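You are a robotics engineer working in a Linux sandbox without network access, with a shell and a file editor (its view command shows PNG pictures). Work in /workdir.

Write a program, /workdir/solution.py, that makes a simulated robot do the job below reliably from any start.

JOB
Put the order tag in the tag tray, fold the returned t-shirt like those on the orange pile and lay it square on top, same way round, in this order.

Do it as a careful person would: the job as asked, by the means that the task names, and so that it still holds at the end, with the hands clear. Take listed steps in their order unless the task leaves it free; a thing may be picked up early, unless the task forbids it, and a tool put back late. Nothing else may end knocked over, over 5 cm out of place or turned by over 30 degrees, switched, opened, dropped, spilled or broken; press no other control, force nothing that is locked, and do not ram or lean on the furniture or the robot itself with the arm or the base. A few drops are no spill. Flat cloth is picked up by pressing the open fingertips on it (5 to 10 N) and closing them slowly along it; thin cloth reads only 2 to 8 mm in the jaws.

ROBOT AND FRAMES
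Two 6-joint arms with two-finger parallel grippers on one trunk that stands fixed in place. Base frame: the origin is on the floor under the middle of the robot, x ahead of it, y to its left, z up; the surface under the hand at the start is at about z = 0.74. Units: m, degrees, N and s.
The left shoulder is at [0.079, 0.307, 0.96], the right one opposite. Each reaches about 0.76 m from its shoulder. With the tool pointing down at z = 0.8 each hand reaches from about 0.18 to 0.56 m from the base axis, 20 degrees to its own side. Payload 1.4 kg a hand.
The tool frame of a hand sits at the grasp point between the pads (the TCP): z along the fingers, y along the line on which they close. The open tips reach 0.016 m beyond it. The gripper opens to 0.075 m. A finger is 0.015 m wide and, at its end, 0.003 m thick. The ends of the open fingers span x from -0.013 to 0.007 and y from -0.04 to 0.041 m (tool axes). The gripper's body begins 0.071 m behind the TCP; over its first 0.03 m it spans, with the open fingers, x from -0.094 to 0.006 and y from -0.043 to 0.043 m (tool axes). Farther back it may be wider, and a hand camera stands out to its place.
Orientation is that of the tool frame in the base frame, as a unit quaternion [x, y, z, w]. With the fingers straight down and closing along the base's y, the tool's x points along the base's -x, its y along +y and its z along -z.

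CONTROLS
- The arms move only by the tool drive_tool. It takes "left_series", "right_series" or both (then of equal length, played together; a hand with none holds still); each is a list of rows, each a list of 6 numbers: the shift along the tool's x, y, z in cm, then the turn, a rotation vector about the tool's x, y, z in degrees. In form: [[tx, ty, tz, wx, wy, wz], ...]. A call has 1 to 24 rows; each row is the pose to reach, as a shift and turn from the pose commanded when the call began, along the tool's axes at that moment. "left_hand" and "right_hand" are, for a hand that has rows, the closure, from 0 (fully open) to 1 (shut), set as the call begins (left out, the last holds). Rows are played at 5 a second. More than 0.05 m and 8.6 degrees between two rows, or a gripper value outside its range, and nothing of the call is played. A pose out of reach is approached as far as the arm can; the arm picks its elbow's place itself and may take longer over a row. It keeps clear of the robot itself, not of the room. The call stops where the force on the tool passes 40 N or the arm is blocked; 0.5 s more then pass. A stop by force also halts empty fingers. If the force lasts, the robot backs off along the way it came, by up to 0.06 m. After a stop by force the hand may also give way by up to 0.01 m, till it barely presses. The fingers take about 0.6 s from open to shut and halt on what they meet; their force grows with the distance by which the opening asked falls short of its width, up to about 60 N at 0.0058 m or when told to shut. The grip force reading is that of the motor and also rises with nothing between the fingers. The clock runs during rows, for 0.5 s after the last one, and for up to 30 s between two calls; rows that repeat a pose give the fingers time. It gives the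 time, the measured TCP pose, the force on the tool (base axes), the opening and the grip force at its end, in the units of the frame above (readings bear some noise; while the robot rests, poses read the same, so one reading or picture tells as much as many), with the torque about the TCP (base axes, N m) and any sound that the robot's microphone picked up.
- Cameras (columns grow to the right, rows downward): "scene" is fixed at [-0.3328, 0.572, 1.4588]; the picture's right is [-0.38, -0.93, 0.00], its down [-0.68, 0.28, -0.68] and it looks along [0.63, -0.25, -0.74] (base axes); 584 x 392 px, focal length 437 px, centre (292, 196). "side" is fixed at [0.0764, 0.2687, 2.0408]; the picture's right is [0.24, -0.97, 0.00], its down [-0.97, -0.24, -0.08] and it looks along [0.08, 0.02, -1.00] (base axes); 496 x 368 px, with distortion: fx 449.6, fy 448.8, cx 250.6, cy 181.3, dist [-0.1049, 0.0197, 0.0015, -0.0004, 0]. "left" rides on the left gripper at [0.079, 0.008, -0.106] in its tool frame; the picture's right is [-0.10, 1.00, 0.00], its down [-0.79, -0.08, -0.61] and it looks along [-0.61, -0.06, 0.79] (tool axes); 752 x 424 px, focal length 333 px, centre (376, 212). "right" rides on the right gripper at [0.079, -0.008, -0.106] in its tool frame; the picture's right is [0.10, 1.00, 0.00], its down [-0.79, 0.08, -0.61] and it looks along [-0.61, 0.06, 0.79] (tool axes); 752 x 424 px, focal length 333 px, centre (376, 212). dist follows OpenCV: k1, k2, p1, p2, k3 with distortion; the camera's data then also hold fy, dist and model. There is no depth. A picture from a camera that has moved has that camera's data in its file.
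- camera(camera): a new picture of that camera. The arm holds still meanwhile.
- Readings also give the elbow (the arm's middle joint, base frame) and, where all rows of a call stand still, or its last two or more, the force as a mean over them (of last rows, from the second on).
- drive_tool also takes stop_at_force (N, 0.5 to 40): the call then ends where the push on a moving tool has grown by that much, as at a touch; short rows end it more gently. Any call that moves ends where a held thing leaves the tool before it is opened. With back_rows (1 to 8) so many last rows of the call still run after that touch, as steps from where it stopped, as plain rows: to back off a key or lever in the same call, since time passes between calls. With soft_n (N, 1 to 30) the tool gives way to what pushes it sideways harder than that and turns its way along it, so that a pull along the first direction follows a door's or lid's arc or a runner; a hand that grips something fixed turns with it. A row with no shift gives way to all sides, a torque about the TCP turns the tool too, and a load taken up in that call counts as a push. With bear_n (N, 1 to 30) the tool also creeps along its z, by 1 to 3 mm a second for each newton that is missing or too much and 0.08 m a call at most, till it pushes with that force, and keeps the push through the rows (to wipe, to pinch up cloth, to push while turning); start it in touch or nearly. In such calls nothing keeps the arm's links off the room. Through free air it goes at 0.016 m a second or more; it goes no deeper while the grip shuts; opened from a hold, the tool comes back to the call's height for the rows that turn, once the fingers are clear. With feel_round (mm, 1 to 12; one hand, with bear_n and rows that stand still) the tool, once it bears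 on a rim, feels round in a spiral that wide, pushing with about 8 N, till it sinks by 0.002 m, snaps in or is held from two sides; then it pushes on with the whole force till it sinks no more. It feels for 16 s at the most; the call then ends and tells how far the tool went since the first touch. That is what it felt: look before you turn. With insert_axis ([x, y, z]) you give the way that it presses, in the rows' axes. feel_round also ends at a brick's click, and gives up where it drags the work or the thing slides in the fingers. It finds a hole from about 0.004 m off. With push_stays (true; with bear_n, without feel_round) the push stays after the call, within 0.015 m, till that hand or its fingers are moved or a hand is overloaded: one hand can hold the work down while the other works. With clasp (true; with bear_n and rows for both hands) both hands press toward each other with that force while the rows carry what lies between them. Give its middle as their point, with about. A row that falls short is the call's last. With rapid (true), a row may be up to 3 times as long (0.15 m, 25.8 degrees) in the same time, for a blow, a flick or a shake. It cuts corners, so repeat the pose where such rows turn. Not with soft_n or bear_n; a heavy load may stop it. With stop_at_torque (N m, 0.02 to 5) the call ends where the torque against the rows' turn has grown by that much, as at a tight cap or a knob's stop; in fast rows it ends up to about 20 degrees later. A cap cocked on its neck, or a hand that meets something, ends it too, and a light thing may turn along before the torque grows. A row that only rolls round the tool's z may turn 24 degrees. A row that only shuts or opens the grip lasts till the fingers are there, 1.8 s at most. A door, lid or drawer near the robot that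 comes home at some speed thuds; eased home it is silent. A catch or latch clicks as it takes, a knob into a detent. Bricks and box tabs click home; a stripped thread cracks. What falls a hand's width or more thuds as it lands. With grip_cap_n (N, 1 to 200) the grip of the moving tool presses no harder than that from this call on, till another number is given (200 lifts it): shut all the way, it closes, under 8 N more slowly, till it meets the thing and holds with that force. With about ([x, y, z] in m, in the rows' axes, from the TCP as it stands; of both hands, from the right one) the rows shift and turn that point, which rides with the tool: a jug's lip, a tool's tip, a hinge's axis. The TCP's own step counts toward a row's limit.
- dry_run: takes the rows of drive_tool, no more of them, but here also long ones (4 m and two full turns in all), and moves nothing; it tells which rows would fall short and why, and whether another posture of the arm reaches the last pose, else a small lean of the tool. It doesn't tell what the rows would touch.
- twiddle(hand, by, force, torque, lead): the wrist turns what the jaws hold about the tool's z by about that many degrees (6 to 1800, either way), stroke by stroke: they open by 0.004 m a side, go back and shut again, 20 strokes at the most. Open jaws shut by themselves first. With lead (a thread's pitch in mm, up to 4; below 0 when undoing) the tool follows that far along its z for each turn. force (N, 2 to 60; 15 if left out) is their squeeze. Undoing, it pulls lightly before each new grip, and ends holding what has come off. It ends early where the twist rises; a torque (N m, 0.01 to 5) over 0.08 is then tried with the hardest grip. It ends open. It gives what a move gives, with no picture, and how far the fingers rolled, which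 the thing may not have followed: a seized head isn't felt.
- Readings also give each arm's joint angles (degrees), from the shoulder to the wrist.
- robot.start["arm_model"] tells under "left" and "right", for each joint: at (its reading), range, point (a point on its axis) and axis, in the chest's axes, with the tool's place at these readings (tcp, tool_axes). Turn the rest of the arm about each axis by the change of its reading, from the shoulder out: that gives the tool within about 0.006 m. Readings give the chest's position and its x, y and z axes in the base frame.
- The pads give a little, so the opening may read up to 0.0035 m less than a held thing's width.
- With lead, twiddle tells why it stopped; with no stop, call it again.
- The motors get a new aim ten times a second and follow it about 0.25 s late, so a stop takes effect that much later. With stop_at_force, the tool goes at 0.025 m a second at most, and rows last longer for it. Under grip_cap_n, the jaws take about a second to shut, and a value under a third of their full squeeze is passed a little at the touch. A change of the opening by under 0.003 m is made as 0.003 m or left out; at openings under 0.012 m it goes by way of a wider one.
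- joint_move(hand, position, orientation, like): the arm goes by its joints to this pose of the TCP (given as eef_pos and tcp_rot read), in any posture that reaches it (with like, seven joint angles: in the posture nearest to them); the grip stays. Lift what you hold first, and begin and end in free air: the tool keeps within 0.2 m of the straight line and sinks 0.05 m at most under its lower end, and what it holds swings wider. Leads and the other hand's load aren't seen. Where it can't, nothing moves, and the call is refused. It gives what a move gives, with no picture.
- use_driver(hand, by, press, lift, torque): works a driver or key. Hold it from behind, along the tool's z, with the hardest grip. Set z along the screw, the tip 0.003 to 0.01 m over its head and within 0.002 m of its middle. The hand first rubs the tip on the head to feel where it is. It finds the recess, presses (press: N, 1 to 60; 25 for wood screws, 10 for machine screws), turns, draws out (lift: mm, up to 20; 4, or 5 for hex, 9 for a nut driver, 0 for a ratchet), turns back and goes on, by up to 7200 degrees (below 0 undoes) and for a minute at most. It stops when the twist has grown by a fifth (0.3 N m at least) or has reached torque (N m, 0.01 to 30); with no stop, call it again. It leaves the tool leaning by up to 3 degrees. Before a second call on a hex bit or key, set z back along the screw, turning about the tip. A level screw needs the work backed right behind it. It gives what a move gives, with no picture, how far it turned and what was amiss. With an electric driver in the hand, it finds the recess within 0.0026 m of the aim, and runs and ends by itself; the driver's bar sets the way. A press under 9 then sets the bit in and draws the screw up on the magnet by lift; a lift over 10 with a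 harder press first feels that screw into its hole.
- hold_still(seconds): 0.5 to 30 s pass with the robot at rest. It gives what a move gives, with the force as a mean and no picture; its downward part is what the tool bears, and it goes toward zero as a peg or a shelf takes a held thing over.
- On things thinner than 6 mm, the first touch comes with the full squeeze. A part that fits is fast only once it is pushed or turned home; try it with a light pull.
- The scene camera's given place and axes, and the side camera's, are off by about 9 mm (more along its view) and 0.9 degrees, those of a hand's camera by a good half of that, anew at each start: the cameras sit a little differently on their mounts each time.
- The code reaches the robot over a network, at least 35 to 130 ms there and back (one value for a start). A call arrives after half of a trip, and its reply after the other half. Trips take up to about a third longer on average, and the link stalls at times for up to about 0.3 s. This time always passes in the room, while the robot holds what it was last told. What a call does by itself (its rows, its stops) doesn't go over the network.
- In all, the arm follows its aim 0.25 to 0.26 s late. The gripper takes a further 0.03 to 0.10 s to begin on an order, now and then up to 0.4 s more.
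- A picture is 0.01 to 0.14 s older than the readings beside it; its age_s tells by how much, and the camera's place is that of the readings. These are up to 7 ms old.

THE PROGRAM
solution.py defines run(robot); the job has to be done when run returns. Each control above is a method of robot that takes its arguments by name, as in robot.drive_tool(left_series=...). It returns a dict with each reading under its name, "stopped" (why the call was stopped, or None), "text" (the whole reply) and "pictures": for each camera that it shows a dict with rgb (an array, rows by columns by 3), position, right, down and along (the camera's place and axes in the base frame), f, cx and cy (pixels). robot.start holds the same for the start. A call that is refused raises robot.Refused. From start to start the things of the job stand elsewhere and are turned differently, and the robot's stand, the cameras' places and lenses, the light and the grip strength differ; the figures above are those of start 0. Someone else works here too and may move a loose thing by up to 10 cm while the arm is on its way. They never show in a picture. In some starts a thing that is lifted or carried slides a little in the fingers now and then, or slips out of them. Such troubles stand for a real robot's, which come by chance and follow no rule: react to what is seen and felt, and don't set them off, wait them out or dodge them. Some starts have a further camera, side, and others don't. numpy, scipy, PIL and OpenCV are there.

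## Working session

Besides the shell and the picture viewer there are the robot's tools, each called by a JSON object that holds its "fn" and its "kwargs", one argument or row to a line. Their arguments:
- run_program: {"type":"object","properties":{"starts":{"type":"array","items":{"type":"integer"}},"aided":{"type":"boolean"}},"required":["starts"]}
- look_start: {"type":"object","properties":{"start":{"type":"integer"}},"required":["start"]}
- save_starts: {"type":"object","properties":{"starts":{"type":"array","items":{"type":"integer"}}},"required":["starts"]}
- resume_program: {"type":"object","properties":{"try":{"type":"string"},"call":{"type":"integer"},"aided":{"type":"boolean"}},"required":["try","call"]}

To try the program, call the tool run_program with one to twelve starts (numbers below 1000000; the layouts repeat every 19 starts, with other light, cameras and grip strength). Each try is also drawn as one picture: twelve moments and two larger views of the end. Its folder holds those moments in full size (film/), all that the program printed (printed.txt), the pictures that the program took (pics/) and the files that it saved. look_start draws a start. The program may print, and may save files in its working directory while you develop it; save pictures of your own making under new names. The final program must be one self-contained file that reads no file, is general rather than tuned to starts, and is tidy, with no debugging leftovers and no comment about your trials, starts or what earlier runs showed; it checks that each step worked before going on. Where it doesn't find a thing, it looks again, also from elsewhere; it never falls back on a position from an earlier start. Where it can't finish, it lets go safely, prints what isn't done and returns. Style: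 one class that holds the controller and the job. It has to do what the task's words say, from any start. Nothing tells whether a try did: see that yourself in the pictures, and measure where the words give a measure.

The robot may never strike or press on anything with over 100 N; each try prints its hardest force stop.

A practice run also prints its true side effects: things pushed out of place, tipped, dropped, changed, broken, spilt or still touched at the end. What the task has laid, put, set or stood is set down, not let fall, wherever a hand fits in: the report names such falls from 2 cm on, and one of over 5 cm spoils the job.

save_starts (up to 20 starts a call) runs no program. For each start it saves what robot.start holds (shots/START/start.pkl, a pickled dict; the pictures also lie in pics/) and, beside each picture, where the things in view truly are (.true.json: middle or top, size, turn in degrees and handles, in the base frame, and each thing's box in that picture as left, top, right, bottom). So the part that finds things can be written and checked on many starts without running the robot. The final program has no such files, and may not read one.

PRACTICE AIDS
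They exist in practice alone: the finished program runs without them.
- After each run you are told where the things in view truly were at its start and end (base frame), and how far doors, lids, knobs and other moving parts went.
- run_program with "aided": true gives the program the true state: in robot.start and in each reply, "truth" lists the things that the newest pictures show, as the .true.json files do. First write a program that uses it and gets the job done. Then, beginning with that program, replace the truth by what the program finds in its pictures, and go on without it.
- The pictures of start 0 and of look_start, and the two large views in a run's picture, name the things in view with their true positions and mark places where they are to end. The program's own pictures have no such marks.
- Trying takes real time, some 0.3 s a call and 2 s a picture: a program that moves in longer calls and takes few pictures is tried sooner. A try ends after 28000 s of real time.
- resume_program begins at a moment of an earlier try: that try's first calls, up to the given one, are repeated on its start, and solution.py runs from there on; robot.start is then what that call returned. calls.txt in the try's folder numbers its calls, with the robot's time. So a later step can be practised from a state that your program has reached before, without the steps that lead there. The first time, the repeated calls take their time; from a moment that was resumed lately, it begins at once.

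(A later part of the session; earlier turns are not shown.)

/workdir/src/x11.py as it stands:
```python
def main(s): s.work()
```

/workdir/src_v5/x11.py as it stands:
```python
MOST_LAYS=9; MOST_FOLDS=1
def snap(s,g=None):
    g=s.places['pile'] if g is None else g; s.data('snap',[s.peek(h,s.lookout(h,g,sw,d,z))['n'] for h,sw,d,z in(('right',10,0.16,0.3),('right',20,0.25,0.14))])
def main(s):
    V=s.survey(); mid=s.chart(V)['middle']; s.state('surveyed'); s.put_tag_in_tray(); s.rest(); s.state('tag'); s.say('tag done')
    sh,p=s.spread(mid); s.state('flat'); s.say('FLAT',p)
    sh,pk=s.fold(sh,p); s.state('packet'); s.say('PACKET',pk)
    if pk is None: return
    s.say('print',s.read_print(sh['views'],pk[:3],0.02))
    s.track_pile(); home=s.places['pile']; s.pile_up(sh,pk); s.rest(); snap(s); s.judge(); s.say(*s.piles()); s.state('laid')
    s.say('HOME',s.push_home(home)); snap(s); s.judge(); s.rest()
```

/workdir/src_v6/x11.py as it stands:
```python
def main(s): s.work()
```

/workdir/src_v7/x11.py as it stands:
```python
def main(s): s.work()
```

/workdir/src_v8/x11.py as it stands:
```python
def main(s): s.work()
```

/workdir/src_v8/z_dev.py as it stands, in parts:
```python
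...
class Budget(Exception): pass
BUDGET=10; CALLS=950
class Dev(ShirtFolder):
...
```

```bash
cd /workdir; cat src/e_fold.py src/g_job.py src/i_run.py
```

```text
    # ------------------------------------------------------------------- folding

    def plan_fold(self, spots, goals, onward, rest, arch):
        """Waypoints that turn the cloth over, in an arch from spots to goals, and end with a stroke onward; or None."""
        shares, lifts = np.array([0, 0.04, 0.2, 0.4, 0.6, 0.8, 1]), arch * np.array([0, 0.22, 0.66, 1, 1, 0.6, 0])
        for angle in (45, 20, 0):
            tips = {}
            for hand, spot in spots.items():
                run, low = goals[hand] - spot, rest + angle / 6000
                tips[hand] = [self.point(spot + share * run, lift * np.linalg.norm(run) + share * low)
                              for share, lift in zip(shares, lifts)]
                tips[hand].append(self.point(goals[hand] + 0.03 * self.direction(onward), low))
            turns = [self.turn(2, onward) @ self.turn(1, share * angle) @ self.turn(2, -onward) for share in (*shares, 1)]
            ways = self.plan_hold(tips, turns, onward + 90)
            if ways:
                return ways
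        return None

    def fold_over(self, ways, shirt, opening):
        """Pinch the cloth, turn it over, and stroke its end flat on letting go; whether it stayed in the fingers."""
        shifts = self.pinch({hand: way[0] for hand, way in ways.items()}, shirt, opening, 1)
        if shifts:
            ways = {hand: [(position + np.r_[shifts[hand], 0], axes) for position, axes in way]
                    for hand, way in ways.items()}
        held = shifts and self.move({hand: way[1:-1] for hand, way in ways.items()}, 0.15)
        self.let_go(ways, held and {hand: way[-1:] for hand, way in ways.items()}, 0.02)
        return bool(held)

    def mirrored(self, shirt, place, side, along, crease, inset):
        """The spot to pinch by a side's edge, at a distance from the hem, and where it goes to fold on a crease."""
        local = self.to_local(place, shirt['outline'])
        near = local[np.abs(local[:, 0] - along) < 0.006]
        edge, inward = self.edge_near(shirt, self.to_base(place, near[(side * near[:, 1]).argmax()]))
        along, across = self.to_local(place, edge) * [1, side]
        inset += np.clip(0.012 - self.room(edge, ()), 0, 0.014)
        return edge + inset * inward, self.to_base(place, (along, side * (2 * crease - across + inset + 0.003)))

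    def flaps(self, shirt, place, side, inset):
        """The hem's end and the sleeve, as far as they stick out on a side: for each, the moves that would fold it in."""
        along, across = (self.to_local(place, shirt['points']) * [1, side]).T
        hem, found = np.percentile(along, 0.5), []
        if across[along < hem + 0.06].max() > FOLD_AT + 0.028:
            found.append([self.mirrored(shirt, place, side, hem + up, FOLD_AT + 0.001, inset) for up in (0.025, 0.045, 0.07)])
        along, across = along[along > hem + 0.06], across[along > hem + 0.06]
        if across.max() > FOLD_AT + 0.028:
            widest = along[across > across.max() - 0.03].mean()
            # The sleeve's long flap pulls its crease inward.
            found.append([self.mirrored(shirt, place, side, max(widest - down, hem + 0.03), FOLD_AT + 0.011, inset)
                          for down in (0, 0.02, 0.04)])
        return found

    def fold_flaps(self, shirt, flaps, onward, together):
        """Fold in a side's flaps, both at once if that is asked for and the hands reach them; False if they reach none."""
        choices = [dict(zip(hands, (flaps[0][hem], flaps[1][sleeve])))
                   for hem, sleeve in ((0, 0), (1, 0), (0, 1), (1, 1), (2, 0), (1, 2)) for hands in (HANDS, HANDS[::-1])
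                   if together and len(flaps) == 2]
        choices = [choice for choice in choices if all(self.radius(hand, move[0]) < 0.66 for hand, move in choice.items())]
        choices += [{hand: move} for flap in flaps for move in flap
                    for hand in sorted(HANDS, key=lambda hand: self.radius(hand, move[0]))]
        for choice in choices:
            ways = self.plan_fold(*({hand: move[part] for hand, move in choice.items()} for part in (0, 1)),
                                  onward, 0.014, 0.42)
            if ways:
                self.fold_over(ways, shirt, 0.028)
                return True
        return False

    def fold_sides(self, shirt, place):
        """Fold in both sides till only a strip is left; its chart."""
        for side in (1, -1):
            for attempt in itertools.count():
                flaps = self.flaps(shirt, place, side, 0.012 + 0.002 * min(attempt, 3))
                if not flaps:
                    break
                if attempt == 6 or not self.fold_flaps(shirt, flaps, place[2] - 90 * side, attempt < 3):
                    raise RuntimeError('a side of the t-shirt is not folded in')
                shirt = self.watch(shirt['middle'])
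            place = self.fit(shirt, ONE_SIDE_IN, place)
        return shirt

    def corner_spots(self, shirt, place, inset, margin):
        """For each hand, a spot near its corner at the folded t-shirt's near end, to which a place's x axis points."""
        local, spots = self.to_local(place, shirt['points']), {}
        for hand, side in zip(HANDS, (-1, 1)):
            tail = local[local[:, 0] > np.percentile(local[:, 0], 99) - 0.06]
            across = side * (np.percentile(side * tail[:, 1], 97) - margin)
            along = local[np.abs(local[:, 1] - across) < 0.005, 0].max() - inset
            spots[hand] = self.to_base(place, (along, across))
        return spots

    def fold_half(self, shirt, place, least_inset):
        """Bring the shoulders over to the hem with both hands."""
        for inset in least_inset + np.array([0, 0.012, 0.024, 0.036]):
            spots = self.corner_spots(shirt, place, inset, 0.017)
            goals = {hand: self.to_base(place, self.to_local(place, spot) * [-1, 1.04] + [2 * HALF_FOLD_AT, 0])
                     for hand, spot in spots.items()}
            ways = self.plan_fold(spots, goals, place[2] + 180, 0.025, 0.3)
            if ways:
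                self.fold_over(ways, shirt, 0.03)
                return
        raise RuntimeError('the shoulders of the t-shirt are out of reach')

    def fit_box(self, shirt, place, size):
        """The rectangle (x, y, turn, length, width) that agrees best with the folded t-shirt's outline."""
        outline = self.thinned(shirt['outline'], 250)
        terms = [(np.arange(5), lambda box: 1000 * self.outside(box, outline), 0.05)]
        return self.adjust([*shirt['middle'], place[2], *size[:2]], np.array([0.02, 0.02, 8, 0.03, 0.03]), terms,
                           np.geomspace(40, 6, 10))

    def is_neat(self, shirt, packet):
        """Whether the folded t-shirt is a rectangle of the pile's size, with its print in the middle on top."""
        sun = self.sun_on(shirt)
        return (np.abs(packet[3:5] - PACKET[:2]).max() < 0.02 + self.leniency
                and np.percentile(self.outside(packet, shirt['outline']), 99) < 0.013 + self.leniency
                and sun is not None and abs(self.to_local(packet, sun)[1]) < 0.022 + self.leniency)

    def fold(self, shirt, place):
        """Fold the spread t-shirt; its chart, and its rectangle with the collar towards x."""
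        shirt = self.fold_sides(shirt, place)
        for inset in (0.018, 0.02, 0.023, 0.026, 0.03):
            place = self.fit(shirt, STRIP, place)
            if np.percentile(np.abs(self.beyond(STRIP, self.to_local(place, shirt['outline']))), 80) > 0.02 + self.leniency:
                break
            self.fold_half(shirt, place, inset)
            shirt = self.watch(self.to_base(place, (0.08, 0)), 0.012)
            packet = self.fit_box(shirt, (0, 0, self.wrap(place[2] + 180)), PACKET)
            if self.is_neat(shirt, packet):
                return shirt, packet
        raise RuntimeError('the t-shirt is not folded neatly')

    # --------------------------------------------------------------- making room

    def plan_tray_slide(self, goal):
        """A hand and its poses astride one wall of the tray, where that is and at a goal; or None."""
        options = []
        for hand, side, along, tilt in itertools.product(HANDS, range(0, 360, 90), (90, -90), range(-24, 33, 8)):
            wall = self.direction(side) * (np.array(SIZES['tray'][:2]) / 2 - 0.002)
            poses = [(self.point(self.to_base(place, wall), 0.034), self.attitude(place[2] + side + along, tilt))
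                     for place in (self.places['tray'], goal)]
            if all(self.reaches(hand, position + rise * UP, axes) for position, axes in poses for rise in (0, 0.04)):
                options.append((abs(tilt) + 2000 * max(0, 0.035 - self.clearance(poses[0][0], ['tag']))
                                + 0.1 * abs(self.joints_for(hand, *poses[0])[5]), hand, poses))
        return min(options, key=lambda option: option[0])[1:] if options else None

    def slide_tray(self, goal):
        """Take the tray by a wall and slide it to a place; whether it is now there."""
        for _ in range(6):
            self.locate(self.look_for('tray'), 'tag')
            tray = self.places['tray']
            turn = self.wrap(goal[2] - tray[2], 90)
            if np.linalg.norm(goal[:2] - tray[:2]) < 0.018 and abs(turn) < 10:
                return True
            plan = self.plan_tray_slide(np.r_[goal[:2], tray[2] + turn])
            if plan is None:
                break
            hand, (first, last) = plan
            self.travel(hand, (first[0] + 0.04 * UP, first[1]), 0.1, 0.04)
            if self.locate([self.shoot(hand)], 'tray') and np.linalg.norm(self.places['tray'][:2] - tray[:2]) > 0.015:
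                continue
            self.holding[hand] = True
            if self.move({hand: [self.correct(hand, first)]}, 0.08):
                self.set_jaws([hand], 0.0, grip_cap_n=25)
                self.move({hand: [self.correct(hand, last)]}, 0.08)
                self.places['tray'] = tray + np.r_[(self.actual(hand)[0] - first[0])[:2], turn]
            self.let_go([hand], opening=0.03)
        return False

    def parking_place(self, thing, end):
        """The place within a hand's reach where a thing is most out of the way of a lay with this end."""
        place, home, size = self.places[thing], self.homes.get(thing, self.places[thing]), self.sizes[thing][0] / 2
        spots = np.vstack([place[:2], self.grid((-0.1, -0.9), (0.8, 0.9), 0.02).reshape(-1, 2)])
        lay = (*self.to_base(end, (-0.17, 0)), end[2], 0.53, 0.5)
        radius = np.minimum.reduce([self.radius(hand, spots) for hand in (HANDS if thing == 'pile' else [self.nearer_hand(place)])])
        fits = np.minimum.reduce([self.room(spots, ()) - size - 0.012, 0.55 - radius, radius - 0.25,
                                  self.clearance(spots, {'tray', 'pile'} - {thing}) - size - 0.1,
                                  self.outside(MOUNTING_PLATE, spots) - size - 0.05]) > 0
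        score = np.minimum(self.outside(lay, spots) - size, 0.1) - 0.15 * np.linalg.norm(spots - home[:2], axis=1)
        score[1:] -= 0.02 + ~fits[1:]
        return np.r_[spots[score.argmax()], place[2]]

    def make_room(self):
        """Move the tray, and the pile if need be, away from where both hands work best."""
        self.look_for('tray')
        self.look_for('pile')
        (beside, end), (without, free_end) = self.plan_final_lay(['pile']), self.plan_final_lay([])
        crowded = without > beside + 0.02
        goal = self.parking_place('tray', free_end if crowded else end)
        if (goal != self.places['tray']).any():
            self.homes.setdefault('tray', self.places['tray'])
            self.slide_tray(goal)
        if crowded:
            self.track_pile()
            self.homes.setdefault('pile', self.places['pile'])
            heap = self.watch(self.hanging_place())
            self.slide_pile(self.parking_place('pile', free_end), [(*heap['middle'], 0.0, *2 * heap['points'].std(axis=0))])

    # ------------------------------------------------------------------- the job

    def pile_up(self, shirt, packet):
        """Slide the pile before the folded t-shirt and draw that up on it."""
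        self.track_pile()
        self.homes.setdefault('pile', self.places['pile'])
        for _ in range(3):
            before = self.place_in(packet, (-packet[3] / 2 - PILE_FOOT[0] / 2 - 0.035, 0, 0))
            if not self.slide_pile(before, [packet]):
                raise RuntimeError('the pile does not come within reach of both hands')
            self.track_pile(HANDS)
            if self.carry_to_pile(shirt, packet):
                if self.inspect_pile():
                    return
                break
            shirt = self.watch(packet[:2], 0.012)
            packet = self.fit_box(shirt, packet, PACKET)
            if not self.is_neat(shirt, packet):
                break
        raise RuntimeError('the t-shirt does not lie square on the pile')

    def fold_and_pile(self):
        """Spread, fold and pile the t-shirt, from wherever it lies."""
        self.leniency = next(self.leniencies)
        if self.sizes['pile'] == LOADED_PILE:
            self.take_off_pile()
        self.make_room()
        self.pile_up(*self.fold(*self.spread(self.watch(self.hanging_place()))))

    def put_pile_back(self):
        if 'pile' in self.homes:
            self.track_pile()
            if not self.slide_pile(self.homes['pile']):
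                raise RuntimeError('the pile is not back in its place')

    def put_tray_back(self):
        if 'tray' in self.homes and not self.slide_tray(self.homes['tray']):
            raise RuntimeError('the tray is not back in its place')
        if 'tray' in self.homes and self.outside(self.box_of('tray'), self.places['tag']) > 0:
            self.put_tag_in_tray()

    def persist(self, step, tries):
        """Do a step; where it fails, let go, draw back and begin it anew. Whether it was done."""
        trouble = None
        for attempt in range(tries + 1):
            try:
                if trouble:
                    self.command = {hand: self.read_pose(hand) for hand in HANDS}
                    self.set_down()
                    self.rest()
                if attempt < tries:
                    step()
                    return True
            except (RuntimeError, self.robot.Refused) as error:
                trouble = error
        print(f'Not done: {step.__name__.replace("_", " ")} ({trouble}).')
        return False

    def work(self):
        """Do the job's steps in their order, put back what was moved aside, and draw the hands clear."""
        steps = [self.survey, self.put_tag_in_tray, self.fold_and_pile]
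        while steps and self.persist(steps[0], MOST_TRIES):
            steps.pop(0)
        for step in steps[1:]:
            print(f'Not begun: {step.__name__.replace("_", " ")}.')
        for step in (self.put_pile_back, self.put_tray_back, self.rest):
            self.persist(step, 2)


def run(robot):
    ShirtFolder(robot).work()
```

```bash
cd /workdir; cat src/f_pile.py
```

```text
    # ---------------------------------------------------------- sliding the pile

    def view_pile(self, hands, spread=1):
        pile = self.places['pile']
        return [self.peek(hand, self.lookout(hand, pile, swing * spread, 0.14, 0.32, -2 * swing))
                for hand in hands or [self.nearer_hand(pile)] for swing in (-10, 10)]

    def fit_pile(self, views, guess):
        """The pile's place near a guess, turned so that the print lies on its proper side; or None."""
        terms = [(np.arange(3), lambda place, view=view, eye=self.eye(view), blob=blob:
                  self.shape_misfit(view, eye, 'pile', place, blob), 1.0)
                 for view, blob in self.sightings(views, 'pile', guess, 0.16)]
        if len(terms) < 2:
            return None
        top = self.grid((-0.09, -0.09), (0.091, 0.091), 0.003)
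        for _ in range(2):
            fits = [self.adjust(guess + [0, 0, turn], np.array([0.05, 0.05, 60]), terms, np.geomspace(40, 4, 9))
                    for turn in (0, -20, 20)]
            place = max(fits, key=lambda place: sum((1 / (1 + (misfit(place) / 2) ** 2)).sum() for _, misfit, _ in terms))
            printed = np.vstack([top[self.sample(view, view['labels'], self.to_base(place, top), self.sizes['pile'][2]) == PRINT]
                                 for view in views])
            quarters = round(self.bearing(-printed.mean(axis=0)) / 90) if len(printed) > 200 else 0
            if not quarters:
                break
            guess = np.r_[place[:2], self.wrap(place[2] + 90 * quarters)]
        return place

    def track_pile(self, hands=None):
        """Find the pile again near where it is thought to be."""
        for attempt in range(1, 4):
            views = self.view_pile(hands, attempt)
            place = self.fit_pile(views, self.places['pile'])
            if place is not None:
                sun = self.read_print(views, self.place_in(place, self.sun), self.sizes['pile'][2])
                if sun is not None:
                    turn = sun[2] - self.sun[2]
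                    place = np.r_[self.to_base((*sun[:2], turn), -self.sun[:2]), turn]
                self.places['pile'] = place
                return
        self.look_for('pile')

    @staticmethod
    def spots_of(places, local):
        """Points given in the frames of many places, in the base frame."""
        turn, local = np.exp(1j * np.radians(places[..., 2])), np.asarray(local)
        spots = places[..., 0] + 1j * places[..., 1] + turn * (local[..., 0] + 1j * local[..., 1])
        return np.stack([spots.real, spots.imag], axis=-1)

    def cramping(self, places, boxes):
        """By how much the pile, at these places, comes too near to boxes, to the table's edge or to the end of reach."""
        spots = self.spots_of(places[..., None, :], PILE_RIM)
        room = np.minimum.reduce([self.outside(box, spots) for box in boxes]).min(axis=-1)
        radius = np.minimum(*(self.radius(hand, places) for hand in HANDS))
        return np.maximum([0.025 - room, 0.07 + self.outside(self.table, places), 0.3 * (radius - 0.61)], 0).sum(axis=0)

    def way_round(self, goal, boxes):
        """The place by way of which the pile slides to a goal, clear of boxes and within reach."""
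        start = self.places['pile']
        spots = np.vstack([goal[:2], self.grid((0.1, -0.7), (0.75, 0.5), 0.02).reshape(-1, 2)])
        vias = np.c_[spots, np.full(len(spots), start[2] + self.wrap(goal[2] - start[2]))]
        cramped = self.cramping(np.vstack([np.linspace(start, vias, 12), np.linspace(vias, vias[0], 12)]), boxes)
        first, second = (np.linalg.norm(spots - end[:2], axis=1) for end in (start, goal))
        radius = np.minimum(*(self.radius(hand, spots) for hand in HANDS))
        cost = (first + second + 10 * cramped.max(axis=0) + 10 * np.maximum(np.abs(radius - 0.42) - 0.17, 0)
                + 10 * np.maximum(0.12 - self.outside(MOUNTING_PLATE, spots), 0) + (first < 0.06))
        cost[1:] += 0.12
        cost[0] -= first[0] < 0.06
        return vias[cost.argmin()]

    def plan_slide(self, goal):
        """A hand and its poses, with the open fingertips on one spot of the pile all the way to a goal; or None."""
        start = self.places['pile']
        places = np.linspace(start, goal, 5)
        hand = min(HANDS, key=lambda hand: self.radius(hand, places).max())
        outward, turns = self.azimuth(hand, places[self.radius(hand, places).argmax()]), places[:, 2] - places[2, 2]
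        lead, options = 0.03 * self.direction(self.bearing(goal - start)), []
        for local, swing in itertools.product(self.grid((-0.07, -0.06), (0.071, 0.061), 0.01).reshape(-1, 2), range(-30, 31, 15)):
            spots, headings = self.spots_of(places, local), outward + swing + turns
            # The pull shifts the press ahead; too near the pile's edge, or the table's, that tips the shirts.
            margin = min(-self.outside((*place, *SIZES['pile'][:2]), spot + side * self.direction(heading + 90) + ahead)
                         for place, spot, heading in zip(places[::4], spots[::4], headings[::4])
                         for side in (-SLIDE_OPENING / 2, SLIDE_OPENING / 2) for ahead in (0, lead))
            if margin > 0.028 and self.room(spots, ()).min() > 0.105:
                stretch = max(self.radius(hand, spots).max() - 0.48, 0)
                options.append((stretch - 1.5 * min(margin, 0.045) + 0.1 * np.linalg.norm(local) + 1e-4 * abs(swing), spots, headings))
        for _, spots, headings in sorted(options, key=lambda option: option[0])[:25]:
            poses = [self.level_stance(hand, self.point(spot, SIZES['pile'][2] + 0.006), [heading], 22)
                     for spot, heading in zip(spots, headings)]
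            if all(poses) and self.within_joints(hand, poses[-1][0] + np.r_[lead, -0.02], poses[-1][1]):
                return hand, [(self.point(spot, SIZES['pile'][2]) - FINGER_TIP * axes[:, 2], axes)
                              for spot, (_, axes) in zip(spots, poses)]
        return None

    def plan_drag(self, goal, boxes, shortest):
        """The hand and poses that drag the pile as far towards a goal as it safely goes; or None."""
        start = self.places['pile']
        leg = self.way_round(goal, boxes) - start
        return next(filter(None, (self.plan_slide(start + share * leg * [1, 1, turned])
                                  for share, turned in itertools.product((1, 0.85, 0.7, 0.55, 0.4, 0.25), (1, 0.4))
                                  if share * np.linalg.norm(leg[:2]) > shortest)), None)

    def bear_down(self, hand, shift, axes):
        """Shift a pressing hand's aim, deeper or less deep as its force asks for; whether it followed."""
        deeper = np.clip((SLIDE_PRESS - self.reading[hand + '_wrist_force'][2]) / 1500, -0.005, 0.006)
        return self.move({hand: [(self.aimed(hand)[0] + np.r_[shift, -deeper], axes)]}, 0.06, lag=0.08)

    def drag_pile(self, hand, way):
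        """Press on the pile so firmly that it slides as one, and lead it along a way."""
        position, axes = way[0]
        self.travel(hand, self.shifted(hand, (position + 0.035 * UP, axes), (0, 0)), 0.16, SLIDE_OPENING)
        self.holding[hand] = True
        self.move({hand: [self.correct(hand, (position + 0.004 * UP, axes))]}, 0.06)
        for _ in range(12):
            if self.reading[hand + '_wrist_force'][2] > SLIDE_PRESS - 2:
                break
            self.bear_down(hand, (0, 0), axes)
        run = (way[-1][0] - position)[:2]
        # The loaded arm gives, so the fingertips stay a little behind their reading.
        goal = self.actual(hand)[0][:2] + run * (1 + 0.012 / np.linalg.norm(run))
        for _ in range(50):
            left = goal - self.actual(hand)[0][:2]
            distance = np.linalg.norm(left)
            step = min(distance, 0.02)
            share = np.clip(1 - (distance - step) / np.linalg.norm(run), 0, 0.999) * (len(way) - 1)
            axes = self.between(way[int(share)], way[int(share) + 1], share % 1)[1]
            if (distance < 0.005 or not self.bear_down(hand, left * step / distance, axes)
                    or self.reading[hand + '_wrist_force'][2] < 0.45 * SLIDE_PRESS):
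                break
        # The sideways pull is let off first, or the top shirt would slip as the press eases.
        position, axes = self.actual(hand)[0], self.aimed(hand)[1]
        self.move({hand: [(np.r_[position[:2], self.aimed(hand)[0][2]], axes)]}, 0.06, lag=0.08)
        self.holding[hand] = False
        self.move({hand: [self.shifted(hand, (position + rise * UP, axes), (0, 0)) for rise in (0.005, 0.08)]}, 0.1)
        self.places['pile'] = self.places['pile'] + np.r_[run - (goal - position[:2]), self.wrap(
            self.bearing(axes[:, 1]) - self.bearing(way[0][1][:, 1]))]

    def push_attitudes(self):
        """Tool axes, best first, in which only the shut fingertips lead along x, each with the TCP's offset."""
        options, normals = [], np.r_[self.direction(np.array([-10, 10])), np.zeros((1, 2))]
        for lean, towards, roll in itertools.product(range(6, 55, 6), range(-80, 81, 20), range(0, 360, 15)):
            axes = self.turn(2, towards) @ self.turn(1, -lean) @ self.turn(2, roll) @ TOOL_DOWN
            end, body = FINGER_END @ axes.T, FINGER_BODY @ axes.T
            lead, floor = end[end[:, 0].argmax()], end[:, 2].min()
            gap = ((lead - body) @ normals).min()
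            if gap > 0.002 and lead[2] - floor < 0.01 and body[:, 2].min() - floor > 0.004:
                options.append((min(gap, 0.02) - 0.5 * (lead[2] - floor) - 1e-4 * lean, axes,
                                np.array([-lead[0], -lead[1], 0.005 - floor])))
        return [option[1:] for option in sorted(options, key=lambda option: -option[0])]

    def push_poses(self, spots, normal, check):
        """Poses, all in one attitude, with the fingertips leading along a normal at the spots; or None."""
        turn = self.turn(2, normal)
        for axes, offset in self.push_attitudes:
            poses = [(self.point(spot, 0) + turn @ offset, turn @ axes) for spot in spots]
            if check(*poses):
                return poses
        return None

    def push_reach(self):
        """How far from its shoulder a hand can push, for normals every ten degrees off the arm's direction."""
        reach = np.zeros(37)
        for index in range(19):
            for radius in np.arange(0.7, 0.2, -0.015):
                if self.push_poses([BASE['left'][:2] + (radius, 0)], 10 * index,
                                   lambda pose: self.within_joints('left', *pose)):
                    reach[index] = reach[36 - index] = radius
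                    break
        return reach

    def push_moves(self):
        """Pushes in the pile's frame, as rows: contact, normal, the fingertips' stroke, and the pile's shift and turn."""
        rows = []
        for normal, offset, slant, length in itertools.product(
                (0, 90, 180, 270), (-0.07, -0.045, -0.02, 0.0, 0.02, 0.045, 0.07), (-15, 0), (0.02, 0.045, 0.08)):
            depth, span = PILE_FOOT / 2 if normal % 180 == 0 else PILE_FOOT[::-1] / 2
            start = np.array([-depth, offset * span / 0.1])
            stroke, place, contact = length * self.direction(slant * np.sign(offset)), np.zeros(3), start.copy()
            for _ in range(8):
                # Quasi-static pushing: the force keeps within the friction cone, and the tip slides if it has to.
                step, lever = self.to_local((0, 0, place[2]), stroke / 8), np.array([-contact[1], contact[0]])
                mobility = np.eye(2) + np.outer(lever, lever) / PILE_GYRATION ** 2
                force = np.linalg.solve(mobility, step)
                force = np.array([1.0, np.clip(force[1] / force[0], -PUSH_FRICTION, PUSH_FRICTION)])
                force *= step[0] / (mobility @ force)[0]
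                contact[1] += step[1] - (mobility @ force)[1]
                place = np.r_[self.to_base(place, force), place[2] + np.degrees(lever @ force / PILE_GYRATION ** 2)]
            if (offset or not slant) and abs(place[2]) < 26 and abs(contact[1]) < span - 0.012:
                frame = (0, 0, normal)
                rows.append([*self.to_base(frame, start), normal + place[2] / 2, *self.to_base(frame, stroke),
                             *self.to_base(frame, place[:2]), place[2]])
        return np.array(rows)

    def push_margin(self, hand, places, move):
        """How far within a hand's reach a push is, at these places of the pile."""
        margins = []
        for share in (-0.2, 1.0):
            spots = self.spots_of(places, move[:2] + share * move[3:5])
            away = spots - BASE[hand][:2]
            off = (places[..., 2] + move[2] - np.degrees(np.arctan2(away[..., 1], away[..., 0]))) % 360
            margins += [np.interp(off, np.arange(0, 361, 10), self.push_reach) - 0.015 - self.radius(hand, spots),
                        self.radius(hand, spots) - 0.22, self.outside(MOUNTING_PLATE, spots) - 0.09]
        return np.minimum.reduce(margins)

    def push_price(self, places, move, boxes):
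        """What a push costs at these places of the pile; without end where the hands lack reach or room for it."""
        behind = [self.spots_of(places, move[:2] - back * self.direction(move[2])) for back in (0.025, 0.06, 0.09)]
        margin = np.minimum.reduce([np.maximum(*(self.push_margin(hand, places, move) for hand in HANDS)),
                                    -self.outside(self.table, behind[0]) - 0.012, self.outside(self.wall(), behind[2]) - 0.085,
                                    *(self.outside(box, spots) - 0.025 for box in boxes for spots in behind[:2])])
        return np.where(margin > 0, PUSH_COST + 2 * np.maximum(0.025 - margin, 0), np.inf)

    def pushed(self, places, move):
        return np.concatenate([self.spots_of(places, move[5:7]), places[..., 2:] + move[7]], axis=-1)

    def miss(self, places, goal):
        """How far the pile is from a goal at these places, its turn included."""
        return np.linalg.norm(places[..., :2] - goal[:2], axis=-1) + 0.0012 * np.abs(self.wrap(places[..., 2] - goal[2]))

    def push_outlook(self, goal, boxes):
        """A function that tells for places of the pile how far from a goal it will end, the pushes' cost included."""
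        start, step = self.places['pile'], np.array([0.015, 0.015, 7.5])
        ends = np.array([start, [*goal[:2], start[2] + self.wrap(goal[2] - start[2])]])
        low, high = ends[1] - step * np.ceil((ends[1] - ends.min(axis=0)) / step + (12, 12, 8)), ends.max(axis=0) + step * (12, 12, 8)
        places = np.stack(np.meshgrid(*map(np.arange, low, high, step), indexing='ij'), axis=-1)
        cramped = 4 * np.maximum(self.cramping(places, boxes) - self.cramping(ends, boxes).max(), 0)
        outlook, free = self.miss(places, goal) + cramped, cramped < 0.1

        def look_up(places):
            cells = np.c_[places[:, :2], start[2] + self.wrap(places[:, 2] - start[2])] - low
            return ndimage.map_coordinates(outlook, (cells / step).T, order=1, cval=1.0)
        pushes = []
        for move in self.push_moves:
            price = self.push_price(places[free], move, boxes) + cramped[free]
            cells = tuple(index[price < np.inf] for index in np.nonzero(free))
            pushes.append((cells, price[price < np.inf], ((self.pushed(places[cells], move) - low) / step).T))
        for _ in range(8):
            for cells, price, arrivals in pushes:
                outlook[cells] = np.minimum(outlook[cells], price + ndimage.map_coordinates(outlook, arrivals, order=1, cval=1.0))
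        return look_up

    def plan_pushes(self, goal, boxes, outlook):
        """The pushes that are better than leaving the pile where it is, best first, with what they come to."""
        place = self.places['pile'][None]
        totals = [self.push_price(place, move, boxes)[0] + outlook(self.pushed(place, move))[0] for move in self.push_moves]
        return [(totals[index], self.push_moves[index]) for index in np.argsort(totals) if totals[index] < self.miss(place[0], goal)]

    def push_pile(self, move):
        """Make a push with the shut fingertips against the lowest shirt; False if no hand can."""
        place = self.places['pile']
        contact, normal = self.to_base(place, move[:2]), place[2] + move[2]
        stroke, back = self.to_base((0, 0, place[2]), move[3:5]), -0.03 * self.direction(normal)
        side = round(move[2] / 90) % 4
        slack = self.push_slack.get(side, 0.008)
        touch = contact + slack * self.direction(normal)
        for hand in sorted(HANDS, key=lambda hand: -self.push_margin(hand, place, move)):
            poses = self.push_poses([contact + back, touch, touch + stroke], normal, lambda first, second, last: (
                self.reaches(hand, *first) and self.reaches(hand, *second) and self.reaches(hand, *last, ['tray'])))
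            above = poses and self.lean(hand, poses[0][0] + 0.09 * UP, poses[0][1])
            if above:
                self.travel(hand, above, 0.15, 0.0)
                if (self.move({hand: [(poses[0][0] + 0.015 * UP, poses[0][1])]}, 0.12)
                        and self.move({hand: [self.correct(hand, poses[0])]}, 0.08)):
                    self.move({hand: [self.correct(hand, pose) for pose in poses[1:]]}, 0.07)
                    self.places['pile'] = self.pushed(place, move)
                position, axes = self.aimed(hand)
                self.move({hand: [self.lean(hand, position + np.r_[back, rise], axes) for rise in (0.01, 0.1)]}, 0.15)
                expected = self.places['pile']
                self.track_pile()
                lost = (expected - self.places['pile'])[:2] @ self.direction(normal)
                self.push_slack[side] = np.clip(slack + 0.6 * lost, 0.0, 0.03)
                return True
        return False

    def slide_pile(self, goal, boxes=()):
        """Bring the pile to a place, round boxes, looking after each move; whether it is there."""
        boxes = [*boxes, self.box_of('tray'), (*MOUNTING_PLATE[:3], *np.subtract(MOUNTING_PLATE[3:5], 0.04))]
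        outlook, prospects = self.push_outlook(goal, boxes), []
        for _ in range(MOST_PUSHES):
            miss = self.miss(self.places['pile'], goal)
            if miss < 0.02:
                break
            pushes = self.plan_pushes(goal, boxes, outlook)
            prospects.append(pushes[0][0] if pushes else np.inf)
            # It is dragged only where pushes get nowhere, and never with the t-shirt on top.
            stuck = prospects[-1] > 0.072 or min(prospects[-4:]) > min(prospects[:-4], default=np.inf) - 0.004
            drag = stuck and miss > 0.045 and self.sizes['pile'] != LOADED_PILE and self.plan_drag(goal, boxes, 0.06)
            if drag:
                self.drag_pile(*drag)
                self.track_pile()
                prospects.clear()
            elif stuck and miss < 0.03 or not any(self.push_pile(move) for _, move in pushes[:20]):
                break
        return self.miss(self.places['pile'], goal) < 0.04

    # -------------------------------------------------------------------- piling

    def plan_carry(self, shirt, packet):
        """Waypoints that take the folded t-shirt by the corners of its fold and draw it up on the pile; or None."""
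        pile, top = self.places['pile'], SIZES['pile'][2]
        spots = self.corner_spots(shirt, (*packet[:2], packet[2] + 180), 0.005, 0.016)
        width = np.linalg.norm(spots['left'] - spots['right']) + 0.004
        way = [(0, 0), (0, 0.03), (0.08, 0.1), (0.25, 0.15), (0.55, 0.15), (0.78, 0.115), (0.92, top + 0.03), (1, top + 0.018)]
        tips = {hand: [self.point(spots[hand] + share * (self.to_base(pile, (-0.086, side * width)) - spots[hand]), height)
                       for share, height in way] for hand, side in zip(HANDS, (0.5, -0.5))}
        turns = [self.turn(2, min(1, 1.5 * share) * self.wrap(pile[2] - packet[2])) for share, _ in way]
        return self.plan_hold(tips, turns, packet[2] + 90)

    def carry_to_pile(self, shirt, packet):
        """Lay the folded t-shirt on the pile; False if the fingers got no hold of it."""
        ways = self.plan_carry(shirt, packet)
        if ways is None:
            raise RuntimeError('the folded t-shirt is out of reach')
        shifts = self.pinch({hand: way[0] for hand, way in ways.items()}, shirt, 0.05)
        if shifts:
            self.sizes['pile'] = LOADED_PILE
            if not self.move({hand: [self.shifted(hand, pose, (shifts[hand] - shifts[self.other(hand)]) / 2)
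                                     for pose in way[1:]] for hand, way in ways.items()}, 0.1):
                raise RuntimeError('the t-shirt has slipped on its way to the pile')
        self.let_go(HANDS, opening=0.035)
        return bool(shifts)

    def inspect_pile(self):
        """Note the t-shirt's print on the pile, to track the pile by; whether the t-shirt lies square."""
        pile, views = self.places['pile'], self.view_pile(HANDS)
        local = self.grid((-0.17, -0.15), (0.17, 0.15), CELL)
        seen = np.array([self.sample(view, view['labels'], self.to_base(pile, local), LOADED_PILE[2]) for view in views])
        cloth = local[((seen == CLOTH).sum(axis=0) > 2) & ~(seen == TABLE).any(axis=0)]
        overhang = (self.outside((0, 0, 0, *PILE_FOOT), cloth) > 0.018 + self.leniency).sum() * CELL ** 2
        printed = np.vstack([local[labels == PRINT] for labels in seen])
        if len(printed) * CELL ** 2 < 0.001 * len(views):
            return False
        self.sun = np.r_[np.median(printed, axis=0), 0.0]
        sun = self.read_print(views, self.place_in(pile, self.sun), LOADED_PILE[2])
        if sun is not None:
            self.sun = np.r_[self.to_local(pile, sun), self.wrap(sun[2] - pile[2])]
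        return (np.abs(self.sun - PILE_SUN) < (0.028 + self.leniency, 0.026 + self.leniency, 13)).all() and overhang < 3e-4

    def take_off_pile(self):
        """Lift a t-shirt that lies badly on the pile off it again."""
        for spot in self.to_base(self.places['pile'], [(-0.02, 0.0), (0.06, 0.0), (0.0, 0.05), (0.0, -0.05)]):
            hand = self.nearer_hand(spot)
            pose = self.level_stance(hand, self.point(spot, LOADED_PILE[2] + FINGER_TIP),
                                     self.azimuth(hand, spot) + np.array([0, -30, 30]))
            if pose:
                self.travel(hand, self.lean(hand, pose[0] + 0.04 * UP, pose[1]), 0.17, 0.05)
                self.close_on_cloth({hand: pose}, 7)
                if self.has_cloth(hand):
                    self.trail(hand, [(spot, 0.2), (spot, 0.48)])
                    break
                self.let_go([hand])
        self.sizes['pile'], self.sun = SIZES['pile'], np.array(PILE_SUN)
```

```bash
cd /workdir; ./mk.sh src/x11.py; cd dev; cat ../tmp/t30.py; export OMP_NUM_THREADS=1; (time python ../tmp/t30.py 1 "[(.64,-.11,25),(.645,-.14,20)]") 2>&1 | tail -20 & (python ../tmp/t30.py 6 "[(.64,-.11,25),(.645,-.14,20)]") 2>&1 | tail -20; wait
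```

```text
import sys; sys.path.insert(0,'/workdir/tmp')
from t8 import *
def clip(sh):
    m=sh['mask']&(b.outside(b.table,sh['grid'])<0.002); o=max(b.outlines(m),key=len); g=sh['grid']
    return dict(sh,mask=m,points=g[m],outline=g[o[:,1],o[:,0]],area=m.sum()*M.CELL**2)
def chain(end,turns=(0,)):
    p=np.r_[b.to_base(end,(0.03,0)),end[2]+180]; sh=clip(synth(b.to_base(p,M.SHIRT))); out=[]
    way=-b.direction(end[2]); P=[b.pair(end[:2]+a*way,end[2],0.29,h) for a,h in b.descent(0.42,0.42)]+[b.pair(end[:2]-0.025*way,end[2],0.29,0.02)]
    out.append('lay '+''.join('x' if not all(q.values()) else 'g' if b.arms_gap(q)<0.02 else '.' for q in P))
    def fo(ways,*a):
        out.append(''.join(f"{h[0]}{tl(w[0])}@{b.to_local(p,w[0][0]+0.015*w[0][1][:,2])[0]:.2f} " for h,w in ways.items())); return True
    b.fold_over=fo
    for side in (1,-1):
        fl=b.flaps(sh,p,side,.012); k=len(out); b.fold_flaps(sh,fl,p[2]-90*side,True); len(out)>k or out.append('NONE')
        if out[-1].count('@')<2:
            out.pop()
            for f in fl: b.fold_flaps(sh,[f],p[2]-90*side,True) or out.append('NONE')
        out.append('|')
    st=synth(b.to_base(p,M.STRIP))
    try: b.fold_half(st,p,.018)
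    except RuntimeError: out.append('NOHALF')
    pk=np.r_[b.to_base(p,(0.103,0)),end[2],.215,.186]; ps=synth(b.to_base(pk,np.array([(1,1),(1,-1),(-1,-1),(-1,1)])*[.1075,.093])); keep=b.places['pile']
    for d in turns:
        b.places['pile']=b.place_in(b.place_in(pk,(-.1075,0,d)),(-.1145-.035-.09*abs(np.sin(np.radians(d))),0,0)); w=b.plan_carry(ps,pk)
        out.append(f"c{d}:{w and [tl(x[-1]) for x in w.values()]} {-b.outside(b.table,b.places['pile']):.2f}")
    b.places['pile']=keep
    return 'area %.3f '%sh['area']+' '.join(out)
if __name__=='__main__':
    n=int(sys.argv[1]); setup(n); s=1 if n in(1,6) else -1; b.places['tray']=np.array([.3,-s*.9,0]); b.places['pile']=np.array([.1,-s*.8,0])
    for e in eval(sys.argv[2]):
        t=time.time(); e=np.array(e,float)*[1,s,s]; print(n,e,chain(e,(0,s*15)),round(time.time()-t),flush=True)
1 [ 0.64 -0.11 25.  ] area 0.140 lay ......... r36@0.05  r4@0.33  | l36@0.03 r20@0.27  | l28@0.41 r20@0.41  c0:[25, 28] 0.16 c15:[45, 20] 0.19 5
1 [ 0.645 -0.14  20.   ] area 0.141 lay ......... r36@0.05  r4@0.32  | l36@0.03 r20@0.28  | l28@0.41 r20@0.41  c0:[23, 28] 0.15 c15:None 0.19 5

real	0m10.380s
user	0m10.152s
sys	0m0.076s
6 [ 0.64 -0.11 25.  ] area 0.135 lay ......... r36@0.05  r4@0.33  | l36@0.03 r36@0.18  | l28@0.41 r20@0.41  c0:[25, 28] 0.12 c15:[45, 20] 0.15 6
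6 [ 0.645 -0.14  20.   ] area 0.137 lay ......... r36@0.05  r4@0.32  | l36@0.03 r20@0.25  | l28@0.41 r20@0.41  c0:[23, 28] 0.11 c15:None 0.15 5
```

```bash
cd /workdir; cat tmp/t31.py; cat tmp/t5.py
```

```text
import sys; sys.path.insert(0,'/workdir/tmp')
from t8 import *
for n in range(19):
    l=setup(n); t=l['tr']['returned t-shirt']; r=b.plan_final_lay([]); q=b.plan_final_lay(['pile'])
    print(n,'%.4f'%r[0],r[1],'%.4f'%q[0],q[1],'tray',b.places['tray'],'->',b.parking_place('tray',r[1] if r[0]>q[0]+.02 else q[1]), 'heap',t['centre'][:2],t.get('size'), b.parking_place('pile',r[1]) if r[0]>q[0]+.02 else '')
import sys,time; sys.path.insert(0,'/workdir/dev')
from rep import *
LY=pickle.load(open('/workdir/tmp/layouts.pkl','rb'))
PILE={0:(0.654,0.029,21),1:(0.177,-0.623,-12),2:(0.542,-0.374,22),3:(0.542,-0.622,-25),4:(0.552,-0.478,-18),5:(0.497,-0.552,-16),6:(0.092,-0.699,-58),7:(0.661,0.065,77),8:(0.457,-0.297,-30),9:(0.526,-0.443,24),10:(0.549,-0.314,27),11:(0.512,-0.617,-28),12:(0.559,-0.476,-29),13:(0.595,-0.529,0),14:(0.431,-0.463,24),15:(0.409,-0.625,-25),16:(0.461,-0.491,21),17:(0.509,-0.346,-21),18:(0.58,-0.548,26)}
b=Log('/workdir/runs/022_start14',-1).b
def setup(n):
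    l=LY[n]; lo,hi=np.array(l['lo']),np.array(l['hi']); yaw=l['yaw']
    hi[0]=lo[0]+0.69; lo[1]=hi[1]-1.305
    b.table=np.r_[b.to_base((0,0,yaw),(lo+hi)/2),yaw,hi-lo]; t=l['tr']['tag tray']
    b.places={'tray':np.r_[t['centre'][:2],t['yaw']],'pile':np.array(PILE[n],float)}
    b.fixtures=[*M.ROBOT_PARTS,b.wall()]
    return l
```

```bash
cd /workdir; sed -i 's/^BUDGET=10; CALLS=950/BUDGET=11; CALLS=1150/' src/z_dev.py; ./mk.sh src/x11.py; rm -rf src_v9; cp -r src src_v9; cat src/x11.py
```

```text
def main(s): s.work()
```

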